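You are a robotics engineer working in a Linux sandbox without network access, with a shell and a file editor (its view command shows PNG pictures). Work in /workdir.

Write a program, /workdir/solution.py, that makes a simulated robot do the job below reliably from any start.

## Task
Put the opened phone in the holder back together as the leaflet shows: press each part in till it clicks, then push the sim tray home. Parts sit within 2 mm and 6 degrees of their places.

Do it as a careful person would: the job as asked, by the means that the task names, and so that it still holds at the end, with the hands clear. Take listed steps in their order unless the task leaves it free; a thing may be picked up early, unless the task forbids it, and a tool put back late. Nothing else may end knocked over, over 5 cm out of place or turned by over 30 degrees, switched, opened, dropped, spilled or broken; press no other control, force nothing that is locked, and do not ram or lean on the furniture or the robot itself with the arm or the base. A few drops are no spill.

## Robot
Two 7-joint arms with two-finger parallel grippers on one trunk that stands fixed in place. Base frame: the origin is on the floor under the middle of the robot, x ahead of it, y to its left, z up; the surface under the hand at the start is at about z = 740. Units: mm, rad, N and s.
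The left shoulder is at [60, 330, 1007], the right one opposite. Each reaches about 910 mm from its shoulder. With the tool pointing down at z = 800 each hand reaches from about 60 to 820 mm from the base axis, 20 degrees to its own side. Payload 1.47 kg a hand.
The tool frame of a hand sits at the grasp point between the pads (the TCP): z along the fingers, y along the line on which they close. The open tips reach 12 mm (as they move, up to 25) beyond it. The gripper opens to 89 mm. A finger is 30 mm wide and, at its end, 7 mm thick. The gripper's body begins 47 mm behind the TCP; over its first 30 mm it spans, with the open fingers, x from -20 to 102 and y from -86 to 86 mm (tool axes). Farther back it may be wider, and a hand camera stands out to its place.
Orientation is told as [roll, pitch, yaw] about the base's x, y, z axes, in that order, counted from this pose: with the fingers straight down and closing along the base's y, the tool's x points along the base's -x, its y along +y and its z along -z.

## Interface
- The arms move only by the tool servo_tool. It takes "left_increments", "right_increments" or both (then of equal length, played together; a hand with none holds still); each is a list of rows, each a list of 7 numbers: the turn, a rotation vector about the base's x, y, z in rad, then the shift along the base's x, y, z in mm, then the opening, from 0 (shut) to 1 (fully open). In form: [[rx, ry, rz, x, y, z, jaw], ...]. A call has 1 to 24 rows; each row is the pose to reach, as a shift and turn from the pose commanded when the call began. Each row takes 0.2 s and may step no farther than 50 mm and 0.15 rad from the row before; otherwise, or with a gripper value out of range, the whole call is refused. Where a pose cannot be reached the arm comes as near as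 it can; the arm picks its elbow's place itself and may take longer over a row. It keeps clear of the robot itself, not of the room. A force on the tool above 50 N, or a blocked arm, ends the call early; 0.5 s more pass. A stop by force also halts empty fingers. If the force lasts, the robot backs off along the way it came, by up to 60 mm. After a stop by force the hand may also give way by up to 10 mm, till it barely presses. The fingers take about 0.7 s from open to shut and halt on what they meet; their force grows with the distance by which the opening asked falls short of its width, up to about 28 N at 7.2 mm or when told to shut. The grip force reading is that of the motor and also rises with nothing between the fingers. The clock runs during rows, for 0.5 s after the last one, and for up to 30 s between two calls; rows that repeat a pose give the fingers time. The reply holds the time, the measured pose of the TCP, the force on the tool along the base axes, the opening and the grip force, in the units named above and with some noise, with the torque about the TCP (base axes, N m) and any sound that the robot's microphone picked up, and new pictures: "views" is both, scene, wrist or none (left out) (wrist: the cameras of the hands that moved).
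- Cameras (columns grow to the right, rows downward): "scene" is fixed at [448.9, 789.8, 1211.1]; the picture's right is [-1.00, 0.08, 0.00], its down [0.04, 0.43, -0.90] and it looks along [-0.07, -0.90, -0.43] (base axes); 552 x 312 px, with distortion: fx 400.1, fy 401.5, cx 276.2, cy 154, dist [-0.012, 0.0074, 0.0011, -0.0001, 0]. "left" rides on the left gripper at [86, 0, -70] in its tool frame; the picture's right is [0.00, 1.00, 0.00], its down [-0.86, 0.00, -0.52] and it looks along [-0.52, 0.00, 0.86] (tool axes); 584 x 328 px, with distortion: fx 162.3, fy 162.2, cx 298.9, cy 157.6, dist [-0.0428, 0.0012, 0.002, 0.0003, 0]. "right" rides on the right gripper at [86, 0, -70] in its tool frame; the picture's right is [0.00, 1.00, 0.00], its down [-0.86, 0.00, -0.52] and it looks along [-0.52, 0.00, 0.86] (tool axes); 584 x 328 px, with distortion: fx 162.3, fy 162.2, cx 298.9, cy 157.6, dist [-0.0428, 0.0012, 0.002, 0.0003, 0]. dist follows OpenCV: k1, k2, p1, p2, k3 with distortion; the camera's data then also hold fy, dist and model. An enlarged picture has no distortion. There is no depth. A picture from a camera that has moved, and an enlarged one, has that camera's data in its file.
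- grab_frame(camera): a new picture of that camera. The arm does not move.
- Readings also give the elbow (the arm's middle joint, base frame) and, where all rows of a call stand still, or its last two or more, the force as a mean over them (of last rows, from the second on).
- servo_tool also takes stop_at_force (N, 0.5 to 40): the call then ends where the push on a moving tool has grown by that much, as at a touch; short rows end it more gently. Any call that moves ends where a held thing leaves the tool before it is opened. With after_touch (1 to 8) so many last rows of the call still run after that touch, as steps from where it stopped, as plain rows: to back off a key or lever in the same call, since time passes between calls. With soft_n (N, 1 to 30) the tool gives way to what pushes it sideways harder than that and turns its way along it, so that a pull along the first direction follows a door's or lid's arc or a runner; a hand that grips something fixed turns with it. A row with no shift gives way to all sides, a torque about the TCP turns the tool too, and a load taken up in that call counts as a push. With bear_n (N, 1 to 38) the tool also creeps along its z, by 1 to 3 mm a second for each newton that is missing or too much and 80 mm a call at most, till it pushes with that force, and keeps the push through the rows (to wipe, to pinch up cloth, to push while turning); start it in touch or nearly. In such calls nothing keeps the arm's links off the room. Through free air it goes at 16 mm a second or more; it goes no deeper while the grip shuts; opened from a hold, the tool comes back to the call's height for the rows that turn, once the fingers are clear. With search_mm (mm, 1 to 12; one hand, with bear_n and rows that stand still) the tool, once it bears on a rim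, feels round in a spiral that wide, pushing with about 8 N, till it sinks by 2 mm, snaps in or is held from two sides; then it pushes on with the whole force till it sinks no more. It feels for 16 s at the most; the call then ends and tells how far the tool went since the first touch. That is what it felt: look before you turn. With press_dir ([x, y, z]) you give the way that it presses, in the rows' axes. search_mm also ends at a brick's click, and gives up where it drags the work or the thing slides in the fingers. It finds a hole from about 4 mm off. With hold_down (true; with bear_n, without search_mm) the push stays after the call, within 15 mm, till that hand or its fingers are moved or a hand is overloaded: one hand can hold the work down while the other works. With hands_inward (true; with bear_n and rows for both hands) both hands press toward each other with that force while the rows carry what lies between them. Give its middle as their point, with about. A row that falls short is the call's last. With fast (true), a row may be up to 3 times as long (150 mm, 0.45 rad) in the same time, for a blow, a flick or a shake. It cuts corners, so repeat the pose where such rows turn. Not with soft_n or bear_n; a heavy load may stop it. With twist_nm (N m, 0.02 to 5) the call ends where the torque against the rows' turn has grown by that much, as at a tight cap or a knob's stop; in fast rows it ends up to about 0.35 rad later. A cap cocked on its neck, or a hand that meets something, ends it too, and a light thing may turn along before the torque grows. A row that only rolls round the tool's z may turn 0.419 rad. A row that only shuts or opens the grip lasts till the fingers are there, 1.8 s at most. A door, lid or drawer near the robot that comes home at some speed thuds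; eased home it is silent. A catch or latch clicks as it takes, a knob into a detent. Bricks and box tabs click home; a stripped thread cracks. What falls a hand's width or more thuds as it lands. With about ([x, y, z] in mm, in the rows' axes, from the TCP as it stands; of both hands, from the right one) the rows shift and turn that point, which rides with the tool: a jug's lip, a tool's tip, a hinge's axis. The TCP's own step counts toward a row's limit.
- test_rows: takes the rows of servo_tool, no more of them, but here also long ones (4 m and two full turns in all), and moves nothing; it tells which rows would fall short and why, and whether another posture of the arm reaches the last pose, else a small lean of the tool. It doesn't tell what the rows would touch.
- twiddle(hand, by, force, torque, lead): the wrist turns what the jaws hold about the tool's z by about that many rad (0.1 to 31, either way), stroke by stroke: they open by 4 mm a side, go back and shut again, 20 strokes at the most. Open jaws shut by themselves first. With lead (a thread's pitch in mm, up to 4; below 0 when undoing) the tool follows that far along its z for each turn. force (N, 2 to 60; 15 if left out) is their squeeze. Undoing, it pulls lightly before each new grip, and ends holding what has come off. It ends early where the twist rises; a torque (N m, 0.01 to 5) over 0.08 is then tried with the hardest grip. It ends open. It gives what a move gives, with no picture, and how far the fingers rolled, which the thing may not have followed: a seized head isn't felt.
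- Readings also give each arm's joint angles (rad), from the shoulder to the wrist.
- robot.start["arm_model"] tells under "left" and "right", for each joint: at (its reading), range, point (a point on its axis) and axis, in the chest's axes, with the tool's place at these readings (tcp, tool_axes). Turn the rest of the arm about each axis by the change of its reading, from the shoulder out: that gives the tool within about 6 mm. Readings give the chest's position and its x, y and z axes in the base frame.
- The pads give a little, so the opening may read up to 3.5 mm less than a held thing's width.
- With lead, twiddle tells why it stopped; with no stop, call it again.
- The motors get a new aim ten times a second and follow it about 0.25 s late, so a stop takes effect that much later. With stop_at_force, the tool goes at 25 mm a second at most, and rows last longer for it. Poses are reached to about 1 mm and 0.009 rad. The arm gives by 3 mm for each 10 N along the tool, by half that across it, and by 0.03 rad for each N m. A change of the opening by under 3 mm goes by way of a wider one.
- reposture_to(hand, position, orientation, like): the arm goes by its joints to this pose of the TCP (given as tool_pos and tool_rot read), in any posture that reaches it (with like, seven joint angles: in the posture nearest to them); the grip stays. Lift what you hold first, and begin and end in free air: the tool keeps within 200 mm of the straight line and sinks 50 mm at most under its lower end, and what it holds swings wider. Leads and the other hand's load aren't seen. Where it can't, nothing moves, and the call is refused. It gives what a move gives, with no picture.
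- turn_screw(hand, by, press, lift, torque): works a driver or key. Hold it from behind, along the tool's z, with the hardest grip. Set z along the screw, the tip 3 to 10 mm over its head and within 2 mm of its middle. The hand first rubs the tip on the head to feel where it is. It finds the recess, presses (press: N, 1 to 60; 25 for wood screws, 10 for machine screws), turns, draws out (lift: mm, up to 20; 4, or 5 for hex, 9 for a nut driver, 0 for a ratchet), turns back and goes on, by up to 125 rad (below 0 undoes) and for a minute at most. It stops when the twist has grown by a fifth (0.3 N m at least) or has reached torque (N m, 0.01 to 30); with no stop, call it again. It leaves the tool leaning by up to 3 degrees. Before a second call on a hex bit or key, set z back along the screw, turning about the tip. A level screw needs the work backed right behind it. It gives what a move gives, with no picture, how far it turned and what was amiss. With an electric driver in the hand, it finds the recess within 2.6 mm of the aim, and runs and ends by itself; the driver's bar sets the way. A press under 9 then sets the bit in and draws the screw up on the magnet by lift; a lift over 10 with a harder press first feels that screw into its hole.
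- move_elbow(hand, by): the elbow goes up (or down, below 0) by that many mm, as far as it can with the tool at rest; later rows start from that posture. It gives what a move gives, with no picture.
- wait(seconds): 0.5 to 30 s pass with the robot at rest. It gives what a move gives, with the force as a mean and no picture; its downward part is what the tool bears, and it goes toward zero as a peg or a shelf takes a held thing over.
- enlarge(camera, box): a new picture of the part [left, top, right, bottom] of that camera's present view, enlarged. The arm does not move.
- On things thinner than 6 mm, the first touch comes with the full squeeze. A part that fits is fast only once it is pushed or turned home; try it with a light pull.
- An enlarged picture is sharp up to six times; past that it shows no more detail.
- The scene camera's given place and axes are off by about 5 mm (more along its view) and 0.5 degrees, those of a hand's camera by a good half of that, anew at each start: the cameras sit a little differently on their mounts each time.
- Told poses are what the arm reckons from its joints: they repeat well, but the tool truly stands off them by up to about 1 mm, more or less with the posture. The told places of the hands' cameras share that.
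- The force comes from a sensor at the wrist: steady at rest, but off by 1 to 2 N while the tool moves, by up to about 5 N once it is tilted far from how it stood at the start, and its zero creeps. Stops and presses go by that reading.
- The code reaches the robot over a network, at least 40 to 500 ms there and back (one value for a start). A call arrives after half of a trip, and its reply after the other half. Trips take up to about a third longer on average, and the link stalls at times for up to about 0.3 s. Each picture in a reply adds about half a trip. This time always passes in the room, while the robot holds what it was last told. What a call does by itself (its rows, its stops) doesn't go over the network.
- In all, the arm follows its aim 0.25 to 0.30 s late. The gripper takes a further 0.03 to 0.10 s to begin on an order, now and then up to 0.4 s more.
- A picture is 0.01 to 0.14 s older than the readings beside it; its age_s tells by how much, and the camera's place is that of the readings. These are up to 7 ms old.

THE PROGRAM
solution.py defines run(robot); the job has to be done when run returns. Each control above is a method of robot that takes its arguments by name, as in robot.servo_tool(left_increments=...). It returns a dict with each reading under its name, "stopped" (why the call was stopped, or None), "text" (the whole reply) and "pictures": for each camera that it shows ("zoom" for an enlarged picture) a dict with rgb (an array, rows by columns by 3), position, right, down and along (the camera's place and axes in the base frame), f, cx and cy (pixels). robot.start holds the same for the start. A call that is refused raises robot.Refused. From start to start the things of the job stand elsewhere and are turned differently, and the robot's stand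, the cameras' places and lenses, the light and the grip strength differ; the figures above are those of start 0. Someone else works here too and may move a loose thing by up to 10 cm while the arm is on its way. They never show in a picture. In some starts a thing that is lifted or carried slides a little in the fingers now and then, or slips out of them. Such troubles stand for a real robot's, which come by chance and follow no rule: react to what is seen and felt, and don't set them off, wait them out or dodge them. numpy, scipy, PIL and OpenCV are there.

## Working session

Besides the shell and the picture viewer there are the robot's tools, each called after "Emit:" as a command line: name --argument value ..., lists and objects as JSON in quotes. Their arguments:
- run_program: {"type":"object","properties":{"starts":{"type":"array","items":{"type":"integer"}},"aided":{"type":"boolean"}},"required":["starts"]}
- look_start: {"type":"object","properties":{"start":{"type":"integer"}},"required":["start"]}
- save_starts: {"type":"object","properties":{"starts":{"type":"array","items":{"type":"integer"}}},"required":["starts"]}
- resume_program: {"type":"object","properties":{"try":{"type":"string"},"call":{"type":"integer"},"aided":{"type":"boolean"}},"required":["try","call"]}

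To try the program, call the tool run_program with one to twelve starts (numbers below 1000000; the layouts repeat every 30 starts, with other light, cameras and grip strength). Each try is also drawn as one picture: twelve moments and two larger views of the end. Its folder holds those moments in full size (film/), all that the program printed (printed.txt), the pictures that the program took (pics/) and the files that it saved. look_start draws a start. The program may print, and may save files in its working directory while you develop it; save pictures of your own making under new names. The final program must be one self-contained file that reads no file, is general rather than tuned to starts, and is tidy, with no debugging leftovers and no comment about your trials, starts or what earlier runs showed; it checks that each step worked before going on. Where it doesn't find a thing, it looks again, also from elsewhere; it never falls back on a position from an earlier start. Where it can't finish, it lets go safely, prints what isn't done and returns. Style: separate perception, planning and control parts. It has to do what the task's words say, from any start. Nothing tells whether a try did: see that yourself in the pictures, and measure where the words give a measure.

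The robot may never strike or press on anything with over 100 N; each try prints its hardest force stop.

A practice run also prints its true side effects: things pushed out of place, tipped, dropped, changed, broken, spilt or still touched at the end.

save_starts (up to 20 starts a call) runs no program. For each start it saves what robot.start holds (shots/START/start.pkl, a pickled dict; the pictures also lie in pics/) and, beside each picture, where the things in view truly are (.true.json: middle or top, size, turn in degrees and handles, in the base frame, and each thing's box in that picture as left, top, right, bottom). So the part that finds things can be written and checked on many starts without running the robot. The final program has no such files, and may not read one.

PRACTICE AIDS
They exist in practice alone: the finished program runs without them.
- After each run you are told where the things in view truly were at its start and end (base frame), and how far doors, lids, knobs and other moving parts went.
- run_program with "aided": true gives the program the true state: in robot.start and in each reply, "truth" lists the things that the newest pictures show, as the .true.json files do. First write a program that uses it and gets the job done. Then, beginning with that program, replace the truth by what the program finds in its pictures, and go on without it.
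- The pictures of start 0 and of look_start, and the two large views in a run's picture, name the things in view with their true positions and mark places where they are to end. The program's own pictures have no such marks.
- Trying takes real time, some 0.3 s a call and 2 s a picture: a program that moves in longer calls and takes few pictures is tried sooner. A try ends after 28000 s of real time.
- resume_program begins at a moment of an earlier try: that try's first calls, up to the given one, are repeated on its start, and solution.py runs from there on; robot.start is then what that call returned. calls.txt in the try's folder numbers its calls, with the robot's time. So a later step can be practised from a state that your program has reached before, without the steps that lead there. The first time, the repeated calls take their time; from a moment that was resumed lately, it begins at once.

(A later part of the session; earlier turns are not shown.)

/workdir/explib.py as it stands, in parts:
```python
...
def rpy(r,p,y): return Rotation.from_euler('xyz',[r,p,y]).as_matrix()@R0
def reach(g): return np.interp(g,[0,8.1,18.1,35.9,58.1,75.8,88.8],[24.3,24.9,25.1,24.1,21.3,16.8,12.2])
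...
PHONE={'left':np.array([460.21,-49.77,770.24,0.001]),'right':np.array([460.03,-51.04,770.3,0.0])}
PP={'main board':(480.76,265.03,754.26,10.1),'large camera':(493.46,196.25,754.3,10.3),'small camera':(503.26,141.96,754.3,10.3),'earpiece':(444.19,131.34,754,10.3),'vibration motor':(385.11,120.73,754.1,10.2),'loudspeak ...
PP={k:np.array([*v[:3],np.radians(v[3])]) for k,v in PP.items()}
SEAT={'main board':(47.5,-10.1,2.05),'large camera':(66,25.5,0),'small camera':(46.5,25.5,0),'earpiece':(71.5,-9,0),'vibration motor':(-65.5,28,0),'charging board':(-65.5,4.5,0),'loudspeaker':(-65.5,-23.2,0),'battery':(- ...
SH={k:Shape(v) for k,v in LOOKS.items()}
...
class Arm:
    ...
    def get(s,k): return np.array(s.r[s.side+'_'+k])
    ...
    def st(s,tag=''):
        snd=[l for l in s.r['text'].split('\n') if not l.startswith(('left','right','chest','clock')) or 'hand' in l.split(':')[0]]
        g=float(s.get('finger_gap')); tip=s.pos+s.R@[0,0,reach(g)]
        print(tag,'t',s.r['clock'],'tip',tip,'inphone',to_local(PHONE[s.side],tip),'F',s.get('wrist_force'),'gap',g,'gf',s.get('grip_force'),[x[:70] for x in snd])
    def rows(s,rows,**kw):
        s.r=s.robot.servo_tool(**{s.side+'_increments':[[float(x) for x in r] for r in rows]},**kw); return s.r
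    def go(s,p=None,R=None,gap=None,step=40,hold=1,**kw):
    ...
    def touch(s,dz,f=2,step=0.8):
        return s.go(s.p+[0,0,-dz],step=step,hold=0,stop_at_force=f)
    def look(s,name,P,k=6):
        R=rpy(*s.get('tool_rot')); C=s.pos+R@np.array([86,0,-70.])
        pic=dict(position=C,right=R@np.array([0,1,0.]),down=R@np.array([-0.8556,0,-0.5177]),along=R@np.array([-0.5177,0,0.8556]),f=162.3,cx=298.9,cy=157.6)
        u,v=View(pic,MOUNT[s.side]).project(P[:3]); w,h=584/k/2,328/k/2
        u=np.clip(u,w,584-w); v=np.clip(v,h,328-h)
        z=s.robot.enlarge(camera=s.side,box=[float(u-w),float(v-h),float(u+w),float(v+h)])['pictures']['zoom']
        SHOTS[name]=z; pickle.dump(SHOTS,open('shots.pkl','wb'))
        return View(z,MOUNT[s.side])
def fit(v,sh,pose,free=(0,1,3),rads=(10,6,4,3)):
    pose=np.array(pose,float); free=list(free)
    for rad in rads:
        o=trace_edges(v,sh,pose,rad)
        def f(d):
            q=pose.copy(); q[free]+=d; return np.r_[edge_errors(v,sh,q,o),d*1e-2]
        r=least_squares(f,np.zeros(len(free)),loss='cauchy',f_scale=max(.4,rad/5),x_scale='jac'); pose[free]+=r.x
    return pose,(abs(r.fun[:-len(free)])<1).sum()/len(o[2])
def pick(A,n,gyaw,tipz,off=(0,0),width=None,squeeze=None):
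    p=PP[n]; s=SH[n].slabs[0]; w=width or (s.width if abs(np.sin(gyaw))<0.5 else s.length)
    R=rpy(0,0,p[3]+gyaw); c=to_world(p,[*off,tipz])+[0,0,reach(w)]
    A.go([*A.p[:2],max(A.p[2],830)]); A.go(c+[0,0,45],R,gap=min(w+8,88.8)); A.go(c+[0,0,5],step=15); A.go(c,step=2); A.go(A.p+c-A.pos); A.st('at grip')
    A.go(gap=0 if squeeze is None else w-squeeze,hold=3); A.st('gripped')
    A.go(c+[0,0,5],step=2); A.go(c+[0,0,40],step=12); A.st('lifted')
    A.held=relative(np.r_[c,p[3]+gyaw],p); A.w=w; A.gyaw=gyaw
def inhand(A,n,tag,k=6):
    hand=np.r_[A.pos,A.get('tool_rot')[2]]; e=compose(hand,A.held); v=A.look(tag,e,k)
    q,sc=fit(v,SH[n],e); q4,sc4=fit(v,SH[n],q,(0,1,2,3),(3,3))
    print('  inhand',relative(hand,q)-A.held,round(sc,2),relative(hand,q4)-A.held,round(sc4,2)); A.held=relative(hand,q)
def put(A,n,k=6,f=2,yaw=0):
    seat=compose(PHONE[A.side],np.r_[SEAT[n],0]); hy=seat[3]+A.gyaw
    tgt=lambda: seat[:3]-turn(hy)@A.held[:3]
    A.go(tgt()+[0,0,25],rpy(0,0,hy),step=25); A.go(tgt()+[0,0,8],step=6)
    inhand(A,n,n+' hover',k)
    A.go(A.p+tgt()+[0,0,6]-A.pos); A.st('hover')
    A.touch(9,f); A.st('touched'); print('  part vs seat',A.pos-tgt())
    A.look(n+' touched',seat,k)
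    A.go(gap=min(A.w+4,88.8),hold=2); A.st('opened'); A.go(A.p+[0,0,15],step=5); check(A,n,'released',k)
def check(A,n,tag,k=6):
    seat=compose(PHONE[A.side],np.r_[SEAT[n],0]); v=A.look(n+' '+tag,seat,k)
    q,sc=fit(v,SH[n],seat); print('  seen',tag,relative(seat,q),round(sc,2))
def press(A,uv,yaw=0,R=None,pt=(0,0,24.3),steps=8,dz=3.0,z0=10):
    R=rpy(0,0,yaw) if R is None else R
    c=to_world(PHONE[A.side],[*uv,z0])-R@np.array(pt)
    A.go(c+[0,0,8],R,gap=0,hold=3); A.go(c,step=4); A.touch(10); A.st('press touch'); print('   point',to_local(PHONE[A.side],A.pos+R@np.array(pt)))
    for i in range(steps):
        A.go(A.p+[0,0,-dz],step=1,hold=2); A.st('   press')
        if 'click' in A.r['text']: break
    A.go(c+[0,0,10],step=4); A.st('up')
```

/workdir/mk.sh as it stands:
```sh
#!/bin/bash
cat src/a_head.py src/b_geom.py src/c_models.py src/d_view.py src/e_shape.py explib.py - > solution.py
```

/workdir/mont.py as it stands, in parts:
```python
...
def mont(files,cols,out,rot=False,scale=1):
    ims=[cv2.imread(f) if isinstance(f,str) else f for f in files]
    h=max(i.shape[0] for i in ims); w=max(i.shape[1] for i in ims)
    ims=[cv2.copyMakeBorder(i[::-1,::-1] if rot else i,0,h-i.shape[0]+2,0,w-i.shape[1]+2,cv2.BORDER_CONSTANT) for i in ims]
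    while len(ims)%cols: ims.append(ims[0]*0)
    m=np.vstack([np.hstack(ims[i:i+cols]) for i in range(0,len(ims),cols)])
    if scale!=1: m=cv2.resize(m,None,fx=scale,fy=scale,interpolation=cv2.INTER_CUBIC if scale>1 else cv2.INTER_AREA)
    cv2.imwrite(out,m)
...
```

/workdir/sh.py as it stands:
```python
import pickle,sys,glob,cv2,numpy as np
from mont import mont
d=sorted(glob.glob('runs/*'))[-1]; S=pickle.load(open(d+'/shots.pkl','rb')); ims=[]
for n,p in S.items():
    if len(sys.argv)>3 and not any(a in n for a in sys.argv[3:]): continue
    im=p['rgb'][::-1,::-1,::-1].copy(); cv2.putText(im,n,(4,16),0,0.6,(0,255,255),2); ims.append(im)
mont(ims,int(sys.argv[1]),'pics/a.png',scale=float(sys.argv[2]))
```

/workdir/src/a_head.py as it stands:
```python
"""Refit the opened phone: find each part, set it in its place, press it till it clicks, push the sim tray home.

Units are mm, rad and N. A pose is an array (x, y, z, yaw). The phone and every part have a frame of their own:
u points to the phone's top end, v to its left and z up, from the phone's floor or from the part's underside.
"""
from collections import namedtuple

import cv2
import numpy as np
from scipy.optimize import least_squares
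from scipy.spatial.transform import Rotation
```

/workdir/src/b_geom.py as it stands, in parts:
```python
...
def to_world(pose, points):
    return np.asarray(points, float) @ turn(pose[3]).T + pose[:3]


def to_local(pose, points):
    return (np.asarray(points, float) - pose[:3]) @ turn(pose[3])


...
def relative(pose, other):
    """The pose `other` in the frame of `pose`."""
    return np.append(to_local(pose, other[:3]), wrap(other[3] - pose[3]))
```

View /workdir/start0/pics/000_scene.png

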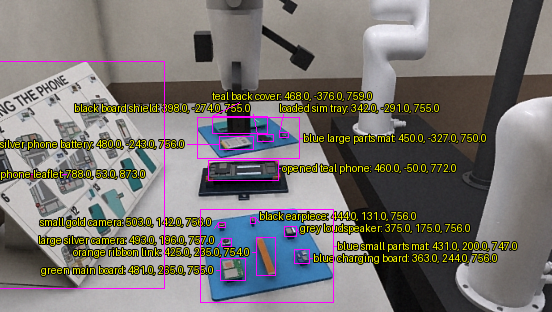

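```bash
cd /workdir && cat mont.py && python3 -c "
import pickle
for f in ['runs/005_start0/look1.pkl','runs/006_start0/look2.pkl','runs/007_start0/look3.pkl','runs/008_start0/look4.pkl']:
    d=pickle.load(open(f,'rb')); print(f,type(d),list(d.keys()) if isinstance(d,dict) else len(d))
"; ls runs/003_start0 runs/004_start0 runs/004_start0/pics | head -70; cat shots/0/pics/*left*.true.json | head -c 2500
```

```text
import sys,cv2,numpy as np
def mont(files,cols,out,rot=False,scale=1):
    ims=[cv2.imread(f) if isinstance(f,str) else f for f in files]
    h=max(i.shape[0] for i in ims); w=max(i.shape[1] for i in ims)
    ims=[cv2.copyMakeBorder(i[::-1,::-1] if rot else i,0,h-i.shape[0]+2,0,w-i.shape[1]+2,cv2.BORDER_CONSTANT) for i in ims]
    while len(ims)%cols: ims.append(ims[0]*0)
    m=np.vstack([np.hstack(ims[i:i+cols]) for i in range(0,len(ims),cols)])
    if scale!=1: m=cv2.resize(m,None,fx=scale,fy=scale,interpolation=cv2.INTER_CUBIC if scale>1 else cv2.INTER_AREA)
    cv2.imwrite(out,m)
if __name__=='__main__':
    mont(sys.argv[5:],int(sys.argv[2]),sys.argv[1],sys.argv[3]=='r',float(sys.argv[4]))
runs/005_start0/look1.pkl <class 'dict'> ['ph0', 'phz0', 'phz0a', 'phz0b', 'ph1', 'phz1', 'phz1a', 'phz1b', 'ph2', 'phz2', 'phz2a', 'phz2b', 'green main board', 'large silver camera', 'small gold camera', 'black earpiece', 'motor', 'grey loudspeaker', 'blue charging board', 'orange ribbon link', 'green main board_o', 'large silver camera_o', 'small gold camera_o', 'black earpiece_o', 'motor_o', 'grey loudspeaker_o', 'blue charging board_o', 'orange ribbon link_o', 'silver phone battery', 'black board shield', 'loaded sim tray', 'teal back cover', 'silver phone battery_o', 'black board shield_o', 'loaded sim tray_o', 'teal back cover_o', 'side', 'side0', 'side1', 'side2']
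runs/006_start0/look2.pkl <class 'dict'> ['o0', 'oz0', 'o1', 'oz1', 'o2', 'oz2', 'o3', 'oz3', 'o4', 'oz4', 'o5', 'oz5', 'o6', 'oz6', 'o7', 'oz7', 'f', 'fz0', 'fr0', 'fz1', 'fr1', 'fz2', 'fr2', 'fz3', 'fr3']
runs/007_start0/look3.pkl <class 'dict'> ['green main board0', 'large silver camera0', 'small gold camera0', 'black earpiece0', 'motor0', 'grey loudspeaker0', 'blue charging board0', 'orange ribbon link0', 'green main board1', 'large silver camera1', 'small gold camera1', 'black earpiece1', 'motor1', 'grey loudspeaker1', 'blue charging board1', 'orange ribbon link1', 'green main board2', 'large silver camera2', 'small gold camera2', 'black earpiece2', 'motor2', 'grey loudspeaker2', 'blue charging board2', 'orange ribbon link2', 'slot', 'leaf0', 'leaf1', 'leaf2', 'leaf3', 'cal0', 'cal1', 'cal2', 'cal3', 'cal4', 'cal5', 'cal6', 'cal7', 'cal8', 'cal9', 'silver phone battery0', 'black board shield0', 'loaded sim tray0', 'teal back cover0', 'silver phone battery1', 'black board shield1', 'loaded sim tray1', 'teal back cover1', 'silver phone battery2', 'black board shield2', 'loaded sim tray2', 'teal back cover2']
runs/008_start0/look4.pkl <class 'list'> 54
runs/003_start0:
calls.txt
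film
film.png
pics
printed.txt
solution.py

runs/004_start0:
calls.txt
film
film.png
pics
printed.txt
solution.py

runs/004_start0/pics:
000_left.json
000_left.png
000_right.json
000_right.png
000_scene.json
000_scene.png
002_left.json
002_left.png
003_zoom.json
003_zoom.png
004_zoom.json
004_zoom.png
005_zoom.json
005_zoom.png
006_zoom.json
006_zoom.png
007_zoom.json
007_zoom.png
009_zoom.json
009_zoom.png
010_zoom.json
010_zoom.png
011_zoom.json
011_zoom.png
012_zoom.json
012_zoom.png
013_zoom.json
013_zoom.png
014_zoom.json
014_zoom.png
015_zoom.json
015_zoom.png
016_zoom.json
016_zoom.png
017_zoom.json
017_zoom.png
018_zoom.json
018_zoom.png
{"time_s": 0.0, "things": [{"name": "loaded sim tray", "centre": [342.0, -291.0, 755.0], "size": [27.0, 15.0, 1.0], "yaw": -69.0, "tilt": 0, "foot_top_z": [754.0, 755.0], "box": [19, 48, 35, 65]}, {"name": "green main board", "centre": [481.0, 265.0, 755.0], "size": [46.0, 33.0, 2.0], "yaw": -80.0, "tilt": 0, "foot_top_z": [754.0, 756.0], "box": [308, 110, 333, 130]}, {"name": "large silver camera", "centre": [493.0, 196.0, 757.0], "size": [15.0, 15.0, 5.0], "yaw": -80.0, "tilt": 0, "foot_top_z": [754.0, 759.0], "box": [281, 121, 291, 131]}, {"name": "small gold camera", "centre": [503.0, 142.0, 756.0], "size": [12.0, 12.0, 5.0], "yaw": -80.0, "tilt": 0, "foot_top_z": [754.0, 759.0]}, {"name": "black earpiece", "centre": [444.0, 131.0, 756.0], "size": [16.0, 7.0, 4.0], "yaw": -80.0, "tilt": 0, "foot_top_z": [754.0, 758.0]}, {"name": "blue charging board", "centre": [363.0, 244.0, 756.0], "size": [30.0, 18.0, 4.0], "yaw": -80.0, "tilt": 0, "foot_top_z": [754.0, 758.0], "box": [302, 42, 322, 59]}, {"name": "grey loudspeaker", "centre": [375.0, 175.0, 756.0], "size": [20.0, 18.0, 5.0], "yaw": -80.0, "tilt": 0, "foot_top_z": [754.0,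 759.0], "box": [263, 52, 278, 67]}, {"name": "silver phone battery", "centre": [480.0, -243.0, 756.0], "size": [58.0, 78.0, 4.0], "yaw": -69.0, "tilt": 0, "foot_top_z": [754.0, 758.0], "box": [61, 101, 109, 144]}, {"name": "orange ribbon link", "centre": [425.0, 235.0, 754.0], "size": [12.0, 98.0, 2.0], "yaw": 10.0, "tilt": 0, "foot_top_z": [753.0, 754.0], "box": [279, 82, 334, 100]}, {"name": "black board shield", "centre": [398.0, -274.0, 755.0], "size": [44.0, 32.0, 1.0], "yaw": -69.0, "tilt": 0, "foot_top_z": [754.0, 755.0], "box": [41, 72, 63, 98]}, {"name": "teal back cover", "centre": [468.0, -376.0, 759.0], "size": [75.0, 158.0, 4.0], "yaw": -69.0, "tilt": 0, "foot_top_z": [757.0, 761.0], "box": [-5, 75, 74, 156]}, {"name": "blue small parts mat", "centre": [431.0, 200.0, 747.0], "size": [210.0, 200.0, 14.0], "yaw": -80.0, "tilt": 0, "foot_top_z": [740.0, 754.0], "box": [214, 17, 346, 147]}, {"name": "opened teal phone", "centre": [460.0, -50.0, 772.0], "size": [75.0, 158.0, 7.0], "yaw": -90.0, "tilt": 0, "foot_top_z": [768.0, 775.0], "box": [116, 65, 191, 151]}, {"name": "blue large parts mat", "centre": [450.0, -327.0, 750.0], "size": [230.0, 240.0, 20.0], "yaw": -69.0, "tilt": 0, "foot_top_z": [740.0, 760.0], "box": [-16, 13, 133, 167]}, {"name": "phone leaflet", "centre": [788.0, 53.0, 873.0], "size": [420.0, 193.0, 265
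```

```bash
cd /workdir && python3 -c "
import pickle,cv2
from mont import mont
d=pickle.load(open('runs/007_start0/look3.pkl','rb'))
ims=[]
for n in ['leaf0','leaf1','leaf2','leaf3']:
    p=d[n]; ims.append(p['rgb'][::-1,::-1,::-1].copy())
mont(ims,2,'pics/a.png',scale=1.3)
d1=pickle.load(open('runs/005_start0/look1.pkl','rb'))
ims=[d1[n]['rgb'][::-1,::-1,::-1].copy() for n in ['phz0','phz0a','phz0b']]+[d[n]['rgb'][::-1,::-1,::-1].copy() for n in ['slot','orange ribbon link1','orange ribbon link2','black board shield1','loaded sim tray1']]
mont(ims,2,'pics/b.png',scale=1.2)
"
```

```text
(no output)
```

View /workdir/pics/a.png

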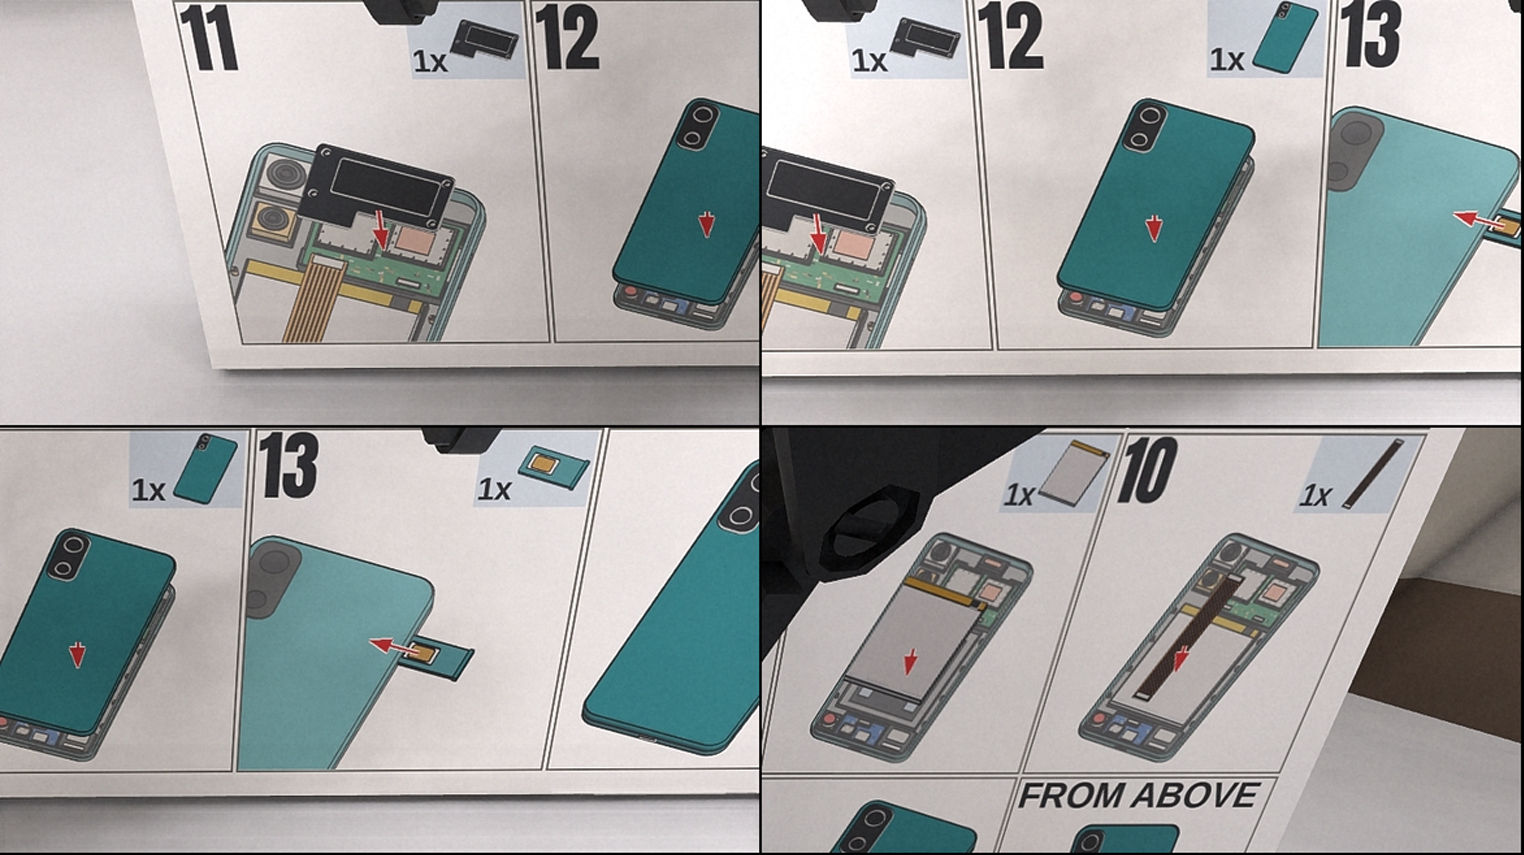

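View /workdir/pics/b.png

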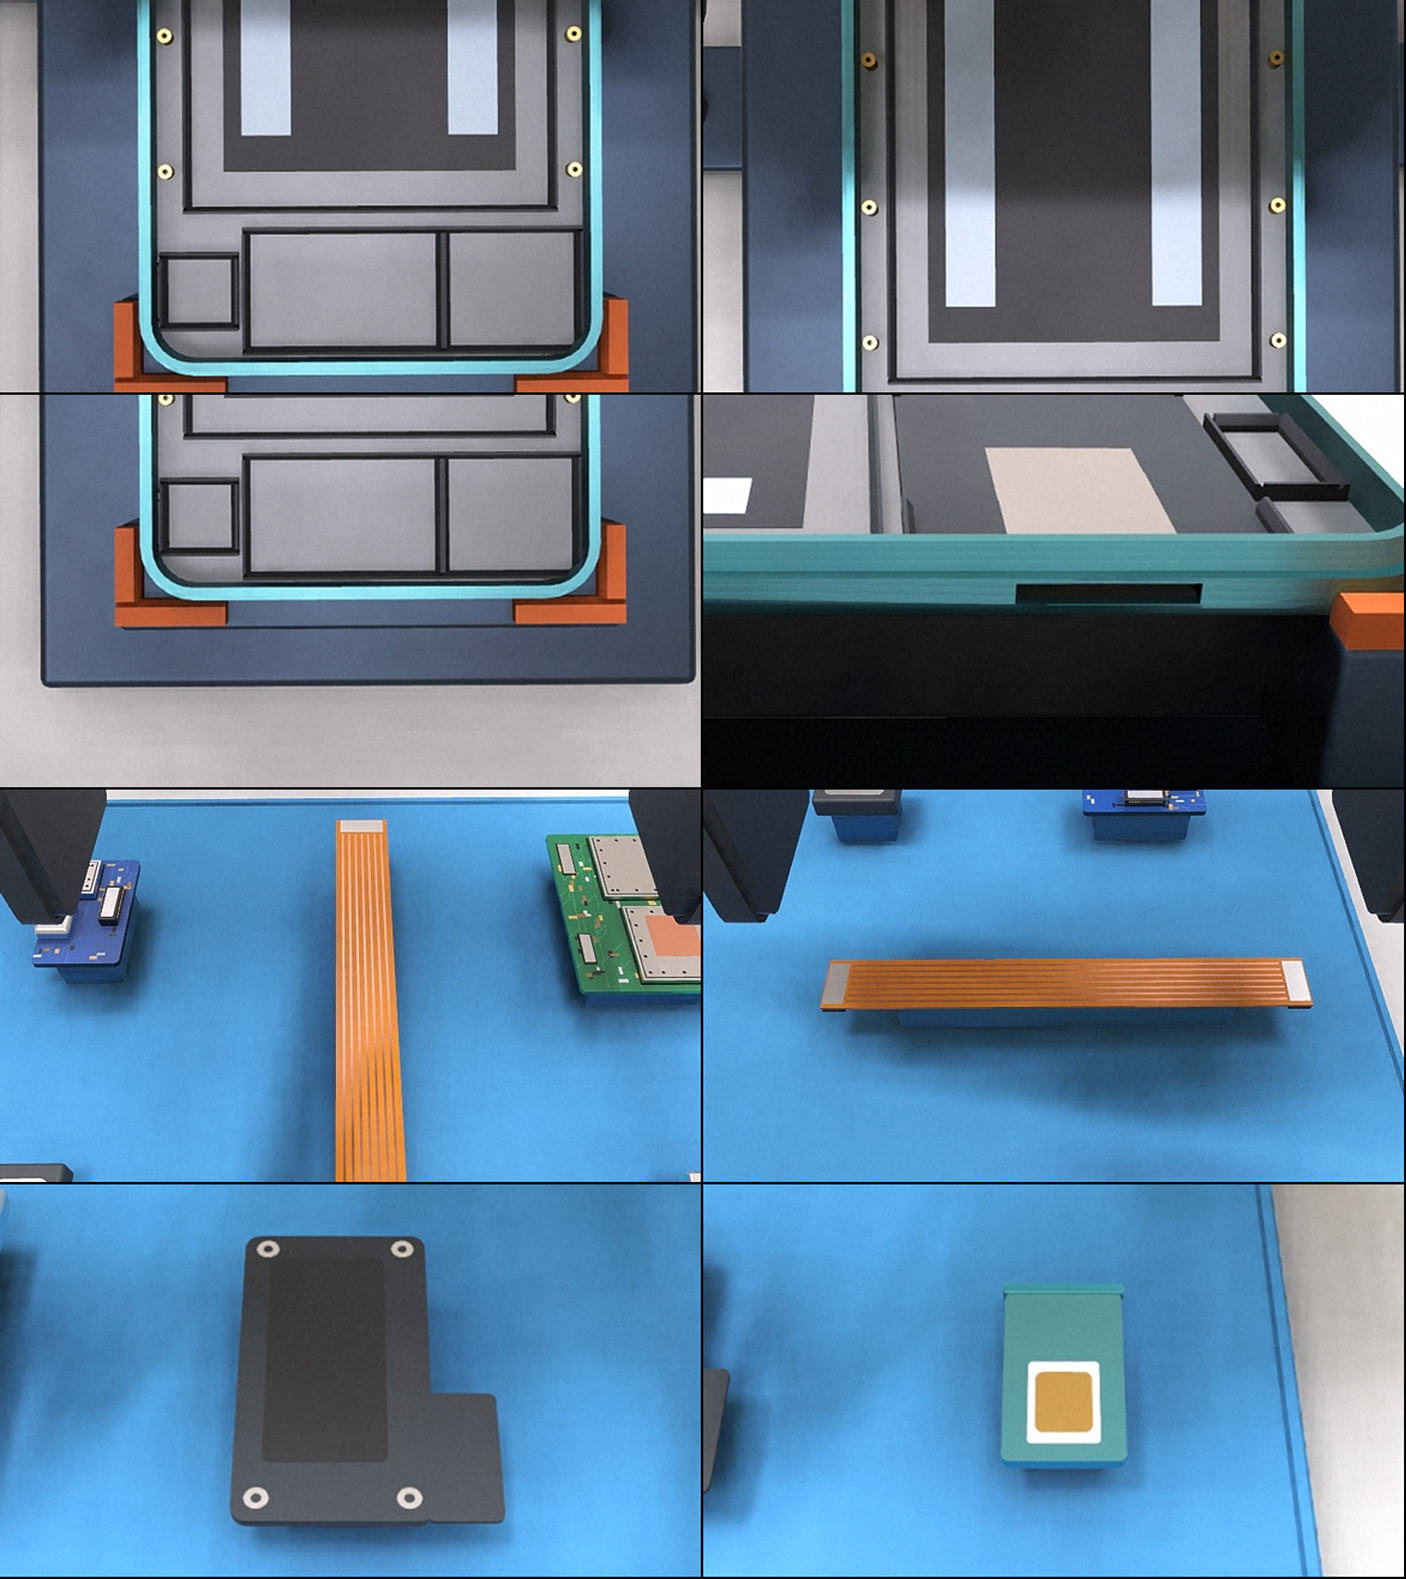

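```bash
cd /workdir && python3 - <<'E'
s=open('explib.py').read()
a=s.index('def pick('); b=s.index('def inhand(')
new='''TN={'main board':'green main board','large camera':'large silver camera','small camera':'small gold camera','earpiece':'black earpiece','vibration motor':'motor','loudspeaker':'grey loudspeaker','charging board':'blue charging board','ribbon':'orange ribbon link','battery':'silver phone battery','shield':'black board shield','sim tray':'loaded sim tray','cover':'teal back cover'}
def truth(r,n):
    for t in r.get('truth') or []:
        if TN[n] in t['name']: return t
def relook(A,n,k=6):
    A.look(n+' pre',PP[n],2); t=truth(A.z,n)
    if t and np.hypot(*(np.array(t['centre'][:2])-PP[n][:2]))>2.5:
        PP[n][:2]=t['centre'][:2]; PP[n][3]=np.radians(t['yaw']+90); print('  MOVED',n,t['centre'])
    v=A.look(n+' pre',PP[n],k); q,sc=fit(v,SH[n],PP[n],rads=(16,10,6,4,3)); print('  relook',n,q-PP[n],round(sc,2)); PP[n]=q
def pick(A,n,gyaw,tipz,off=(0,0),width=None,squeeze=None,k=6,extra=8):
    s=SH[n].slabs[0]; w=width or (s.width if abs(np.sin(gyaw))<0.5 else s.length)
    c=lambda: to_world(PP[n],[*off,tipz])+[0,0,reach(w)]
    A.go([*A.p[:2],max(A.p[2],830)]); A.go(c()+[0,0,45],rpy(0,0,PP[n][3]+gyaw),gap=88.8); relook(A,n,min(k,3))
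    A.go(c()+[0,0,15],rpy(0,0,PP[n][3]+gyaw),gap=min(w+extra+6,88.8),step=15); relook(A,n,k); p=PP[n]; c=c()
    A.go(c+[0,0,5],rpy(0,0,p[3]+gyaw),gap=min(w+extra,88.8),step=5); A.go(c,step=1.2); A.st('at grip'); print('  err',A.pos-c)
    A.go(gap=0 if squeeze is None else w-squeeze,hold=4); A.st('gripped'); A.look(n+' gripped',p,k)
    A.held=relative(np.r_[A.pos,p[3]+gyaw],p); A.w=w; A.gyaw=gyaw
    A.go(c+[0,0,5],step=2); A.go(c+[0,0,40],step=12); A.st('lifted')
'''
s=s[:a]+new+s[b:]
s=s.replace("z=s.robot.enlarge(camera=s.side,box=[float(u-w),float(v-h),float(u+w),float(v+h)])['pictures']['zoom']","s.z=s.robot.enlarge(camera=s.side,box=[float(u-w),float(v-h),float(u+w),float(v+h)]); z=s.z['pictures']['zoom']")
s=s.replace("print(tag,'t',s.r['clock'],'tip',tip,'inphone',to_local(PHONE[s.side],tip),'F'","print(tag,'t',s.r['clock'],'tip',to_local(PHONE[s.side],tip),'F'")
a=s.index('def press(')
s=s[:a]+'''def press(A,uv,yaw=0,R=None,pt=(0,0,24.3),forces=(4,8,14,20,28),z0=10):
    R=rpy(0,0,yaw) if R is None else R
    c=to_world(PHONE[A.side],[*uv,z0])-R@np.array(pt)
    A.go(c+[0,0,8],R,gap=0,hold=3); A.go(c,step=4); A.touch(10); A.st('press touch'); print('   point',to_local(PHONE[A.side],A.pos+R@np.array(pt)))
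    for f in forces:
        A.rows([[0]*7]*8,bear_n=f); A.st('   press%d'%f)
        if 'click' in A.r['text']: break
    A.p=A.pos; A.go(c+[0,0,10],step=4); A.st('up')
'''
open('explib.py','w').write(s)
E
./mk.sh <<'E'
def run(robot):
    L=Arm(robot,'left'); Rr=Arm(robot,'right')
    Rr.go([400,-400,1000])
    L.go([470,200,850])
    pick(L,'main board',np.pi/2,-1.8,squeeze=2); put(L,'main board'); press(L,(50,-10)); L.go(gap=40,hold=2); check(L,'main board','pressed')
    pick(L,'large camera',0,1.5,squeeze=2); put(L,'large camera'); press(L,(66,25.5)); L.go(gap=40,hold=2); check(L,'large camera','pressed')
    print(L.r['text'])
E
```

```text
(no output)
```

Emit:
run_program --starts '[0]' --aided true

```text
start 0: the program ran to its end; ended at 101 s after 68 calls; force stops 0; side effects: none; picture: runs/010_start0/film.png
truly, at the start (base frame, mm): loaded sim tray middle [342.0, -291.0, 755.0], turned -69.0 degrees; green main board middle [481.0, 265.0, 755.0], turned -80.0 degrees; large silver camera middle [493.0, 196.0, 757.0], turned -80.0 degrees; small gold camera middle [503.0, 142.0, 756.0], turned -80.0 degrees; black earpiece middle [444.0, 131.0, 756.0], turned -80.0 degrees; blue charging board middle [363.0, 244.0, 756.0], turned -80.0 degrees; grey loudspeaker middle [375.0, 175.0, 756.0], turned -80.0 degrees; silver phone battery middle [480.0, -243.0, 756.0], turned -69.0 degrees; orange ribbon link middle [425.0, 235.0, 754.0], turned 10.0 degrees; black board shield middle [398.0, -274.0, 755.0], turned -69.0 degrees; teal back cover middle [468.0, -376.0, 759.0], turned -69.0 degrees; blue small parts mat middle [431.0, 200.0, 747.0], turned -80.0 degrees; opened teal phone middle [460.0, -50.0, 772.0], turned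 -90.0 degrees; blue large parts mat middle [450.0, -327.0, 750.0], turned -69.0 degrees; phone leaflet middle [788.0, 53.0, 873.0], turned -99.0 degrees
truly, at the end (base frame, mm): loaded sim tray middle [342.0, -291.0, 755.0], turned -69.0 degrees; green main board middle [508.0, -60.0, 773.0], turned -90.0 degrees; large silver camera middle [526.0, -24.0, 773.0], turned 90.0 degrees; small gold camera middle [503.0, 142.0, 756.0], turned -80.0 degrees; black earpiece middle [444.0, 131.0, 756.0], turned -80.0 degrees; blue charging board middle [363.0, 244.0, 756.0], turned -80.0 degrees; grey loudspeaker middle [375.0, 175.0, 756.0], turned -80.0 degrees; silver phone battery middle [480.0, -243.0, 756.0], turned -69.0 degrees; orange ribbon link middle [425.0, 235.0, 754.0], turned 10.0 degrees; black board shield middle [398.0, -274.0, 755.0], turned -69.0 degrees; teal back cover middle [468.0, -376.0, 759.0], turned -69.0 degrees; opened teal phone middle [460.0, -50.0, 772.0], turned -90.0 degrees; blue small parts mat middle [432.0, 200.0, 747.0], turned -80.0 degrees; phone leaflet middle [788.0, 53.0, 873.0], turned -99.0 degrees; blue large parts mat middle [450.0, -327.0, 750.0], turned -69.0 degrees
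f 21.8 []
up t 53.5 tip [ 49.58 -10.08   3.76] F [0.2 0.2 0.9] gap 0.0 gf 22.1 []
  seen pressed [ 0.3  -0.12  0.   -0.  ] 0.82
  relook large camera [-0.23 -0.01  0.   -0.  ] 1.0
  relook large camera [ 0.29 -0.01  0.    0.01] 0.87
at grip t 65.2 tip [ 33.04 245.84 -26.23] F [-4.1  1.5 10. ] gap 23.7 gf 0.6 []
  err [ -0.52  -0.12 -12.04]
gripped t 67.1 tip [ 33.84 245.24 -26.27] F [-2.5  0.3  9.6] gap 14.8 gf 4.6 []
lifted t 70.5 tip [ 32.84 246.54   9.13] F [ 0.   0.3 -0.2] gap 14.8 gf 5.0 []
  inhand [-1.47  0.6   0.    0.07] 0.14 [-1.48  0.6   0.01  0.07] 0.14
hover t 76.5 tip [67.41 23.1   4.46] F [-8.2  3.4 24.8] gap 12.9 gf 0.9 []
touched t 77.6 tip [67.41 23.3   4.97] F [-1.   0.9  2.6] gap 12.6 gf 0.3 ['stopped in row 2 (left hand): the force on the tool changed by as much']
  part vs seat [-0.19 -0.83 15.26]
opened t 79.4 tip [67.91 22.7   4.88] F [-0.2 -1.   2.3] gap 18.5 gf 0.0 []
  seen released [-1.35  0.37  0.    0.  ] 0.29
press touch t 85.7 tip [67.11 24.5  14.36] F [-0.7  0.4  1.9] gap 0.0 gf 22.2 ['stopped in row 4 (left hand): the force on the tool changed by as much']
   point [67.11 24.5  14.36]
   press4 t 88.0 tip [66.91 24.9  14.06] F [-0.3  0.2  4. ] gap 0.0 gf 21.8 []
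   press8 t 90.3 tip [67.01 24.   13.76] F [-1.   0.4  8. ] gap 0.0 gf 21.8 []
   press14 t 92.6 tip [67.31 23.   13.46] F [-3.2  0.7 13.8] gap 0.0 gf 22.2 []
   press20 t 95.0 tip [67.51 21.4  13.36] F [-5.8  1.  19.6] gap 0.0 gf 22.6 []
   press28 t 97.3 tip [67.51 19.7  12.76] F [-9.1  2.5 27.2] gap 0.0 gf 22.1 []
up t 98.8 tip [66.72 32.2   4.76] F [-0.2  3.   5.3] gap 0.0 gf 21.7 []
  seen pressed [ 1.66 -0.3   0.   -0.  ] 0.3
clock: 101.0
left_tool_pos: [526.9, -17.5, 799.6]
left_tool_rot: [-0.011, -0.023, -0.005]
left_wrist_force: [-0.1, -0.1, -0.1]
left_mean force: [-0.05, -0.01, 0.44]
left_moment: [0.01, -0.02, -0.01]
left_finger_gap: 40.0
left_grip_force: 0.0
left_joint angles: [1.011, 0.607, -0.424, 1.77, 0.323, 0.81, -2.712]
left_elbow: [188.0, 166.9, 1219.9]
right_tool_pos: [399.4, -400.3, 999.8]
right_tool_rot: [-0.002, 0.0, 0.002]
right_wrist_force: [-0.1, 0.0, -0.2]
right_mean force: [-0.26, -0.08, -0.09]
right_moment: [0.0, -0.02, 0.0]
right_finger_gap: 88.8
right_grip_force: 0.1
right_joint angles: [1.019, -0.85, -0.913, 2.323, -0.642, 1.456, -2.745]
right_elbow: [-9.0, -521.1, 1224.1]
left joints allow a turn about the tool's z of: [1.047, -6.109]
chest position: [-0.1, 0.1, 1007.2]
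chest axes: [[1.0, 0.0, 0.0], [0.0, 1.0, 0.0], [0.0, 0.0, 1.0]]
```

```bash
cd /workdir && head -24 runs/010_start0/printed.txt | cut -c1-200; python3 sh.py 3 0.8; cat runs/010_start0/calls.txt | cut -c1-200 | sed -n 1,12p
```

```text
  relook main board [ 0.07  0.04  0.   -0.  ] 0.96
  relook main board [-0.05 -0.23  0.   -0.  ] 0.97
at grip t 14.8 tip [ 20.6  314.35 -17.38] F [-0.1  0.1  0.4] gap 41.1 gf 0.1 []
  err [-0.28 -0.24 -0.42]
gripped t 16.8 tip [ 20.5  314.25 -18.11] F [0.  0.  0.5] gap 32.9 gf 4.0 []
lifted t 20.1 tip [ 20.31 315.05  21.69] F [ 0.   0.2 -0.2] gap 32.9 gf 3.7 []
  inhand [ 0.35  0.34  0.   -0.01] 0.71 [ 0.25  0.34  0.1  -0.01] 0.72
hover t 26.8 tip [ 47.38 -10.68   5.39] F [-0.4  0.  -0.2] gap 32.9 gf 3.9 []
touched t 28.7 tip [ 46.98 -10.68   3.89] F [-0.1  0.2  0.5] gap 32.9 gf 3.9 ['stopped in row 6 (left hand): the force on the tool changed by as much']
  part vs seat [-0.43  0.04  3.97]
opened t 30.5 tip [ 46.98 -10.68   4.15] F [-0.1  0.1  0.1] gap 36.6 gf 0.1 []
  seen released [-0.24  1.27  0.   -0.  ] 0.47
press touch t 39.9 tip [50.08 -9.48  4.26] F [-0.1  0.  -0.1] gap 0.0 gf 22.6 ['heard: snap', 'stopped in row 9 (left hand): the force on the tool changed by as much']
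   point [50.08 -9.48  4.26]
   press4 t 42.3 tip [50.58 -9.88  3.86] F [0.4 0.1 3.1] gap 0.0 gf 22.1 []
   press8 t 44.6 tip [50.58 -9.88  3.66] F [-2.   1.7  7.9] gap 0.0 gf 21.9 []
   press14 t 46.9 tip [50.68 -9.98  3.56] F [-4.7  3.8 13.6] gap 0.0 gf 21.7 []
   press20 t 49.3 tip [50.68 -9.98  3.46] F [-8.   6.3 20.5] gap 0.0 gf 21.4 []
   press28 t 51.6 tip [50.68 -9.98  3.36] F [-11.4   8.8  27.8] gap 0.0 gf 21.8 []
up t 53.5 tip [ 49.58 -10.08   3.76] F [0.2 0.2 0.9] gap 0.0 gf 22.1 []
  seen pressed [ 0.3  -0.12  0.   -0.  ] 0.82
  relook large camera [-0.23 -0.01  0.   -0.  ] 1.0
  relook large camera [ 0.29 -0.01  0.    0.01] 0.87
at grip t 65.2 tip [ 33.04 245.84 -26.23] F [-4.1  1.5 10. ] gap 23.7 gf 0.6 []
1 2.2 s servo_tool
2 4.1 s servo_tool
3 5.2 s servo_tool
4 8.7 s servo_tool
5 8.9 s enlarge
6 9.2 s enlarge
7 10.8 s servo_tool
8 11.0 s enlarge
9 11.2 s enlarge
10 12.9 s servo_tool
11 14.8 s servo_tool
12 16.8 s servo_tool
```

View /workdir/pics/a.png

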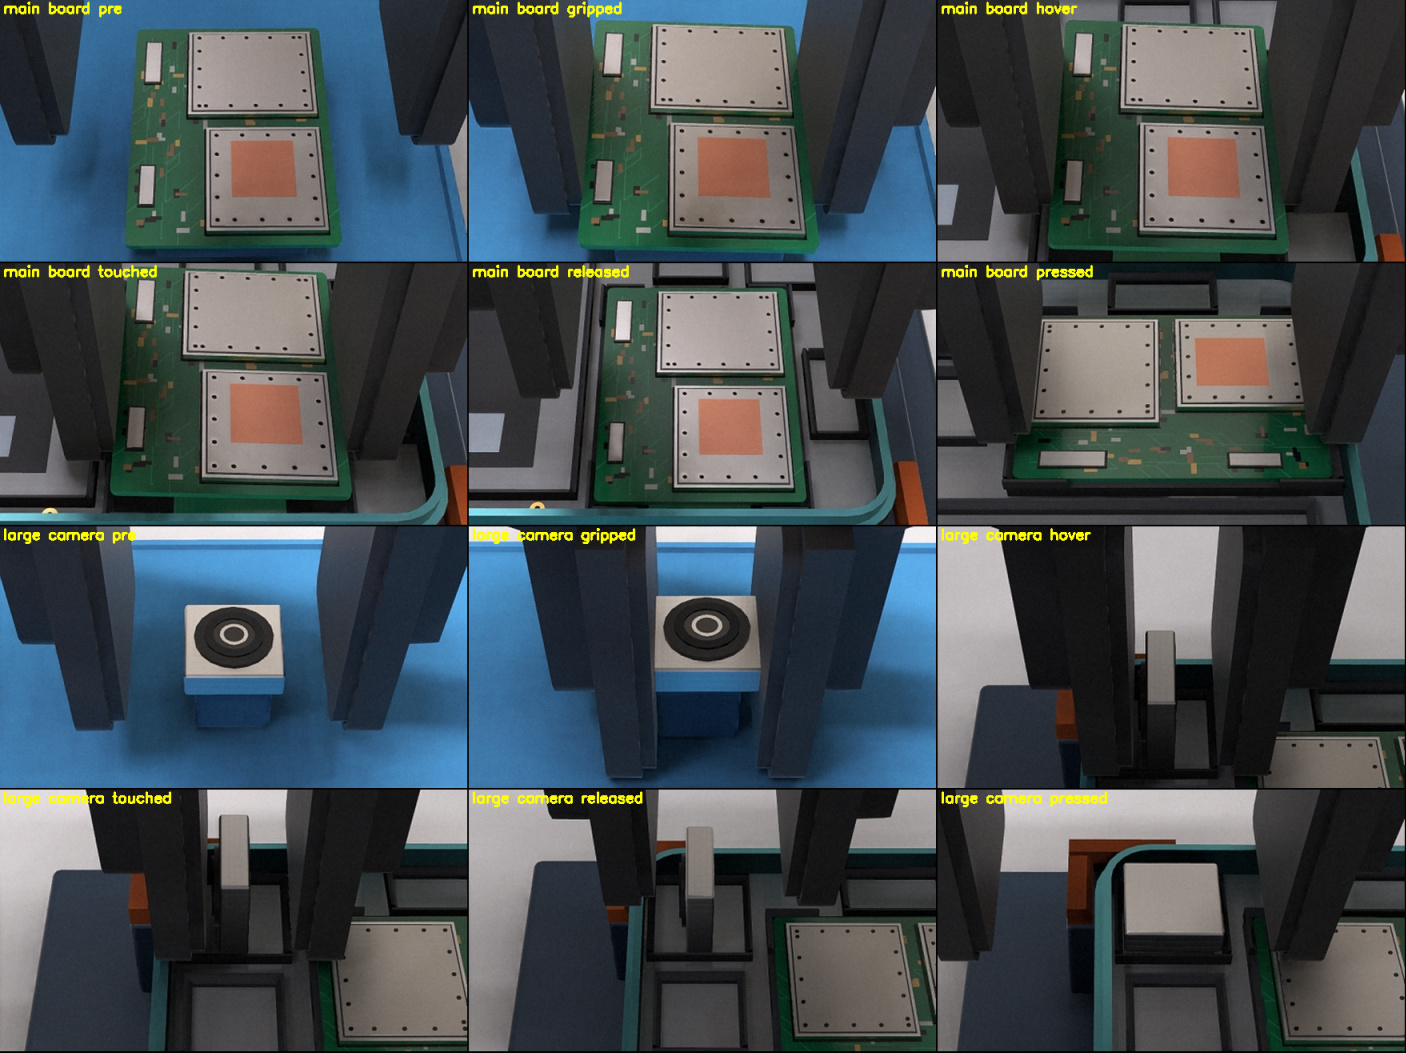

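```bash
cd /workdir
python3 - <<'E'
s=open('explib.py').read()
a=s.index('def press(')
s=s[:a]+'''def press(A,uv,yaw=0,R=None,pt=(0,0,24.3),forces=(3,6,10,16,24),z0=10):
    R=rpy(0,0,yaw) if R is None else R
    c=to_world(PHONE[A.side],[*uv,z0])-R@np.array(pt)
    A.go(c+[0,0,8],R,gap=0,hold=3); A.go(c,step=4); A.touch(10,f=1,step=0.5); A.st('press touch'); print('   point',to_local(PHONE[A.side],A.pos+R@np.array(pt)))
    f=0
    for f in forces:
        if 'snap' in A.r['text']: break
        A.rows([[0]*7]*6,bear_n=f); A.st('   press%d'%f)
    A.rows([[0,0,0,0,0,(i+1)*(10+0.45*f)/4,0] for i in range(4)]); A.p=A.pos; A.R=rpy(*A.get('tool_rot')); A.go(c+[0,0,10],R,step=4)
def job(A,n,gyaw,tipz,at=None,pyaw=0,off=(0,0),squeeze=2,**kw):
    print('=====',n); pick(A,n,gyaw,tipz,off=off,squeeze=squeeze,**kw); put(A,n)
    for uv in at or [SEAT[n][:2]]: press(A,uv,pyaw)
    A.go(gap=40,hold=2); check(A,n,'pressed')
'''
s=s.replace("A.go(tgt()+[0,0,25],rpy(0,0,hy),step=25); A.go(tgt()+[0,0,8],step=6)","A.go(tgt()+[0,0,25],rpy(0,0,hy),step=25); A.go(tgt()+[0,0,10],step=6)").replace("A.go(A.p+tgt()+[0,0,6]-A.pos); A.st('hover')\n    A.touch(9,f)","A.go(A.p+tgt()+[0,0,8]-A.pos); A.st('hover')\n    A.touch(11,f)")
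open('explib.py','w').write(s)
E
./mk.sh <<'E'
def run(robot):
    L=Arm(robot,'left'); Rr=Arm(robot,'right')
    Rr.go([400,-400,1000])
    L.go([470,200,850])
    job(L,'main board',np.pi/2,-1.2,[(50,-10)])
    job(L,'large camera',0,1.8)
    job(L,'small camera',0,1.6)
    job(L,'earpiece',np.pi/2,1.0,pyaw=np.pi/2)
    job(L,'vibration motor',0,0.8)
    job(L,'charging board',np.pi/2,-1.2)
    job(L,'loudspeaker',np.pi/2,1.6)
E
```

```text
(no output)
```

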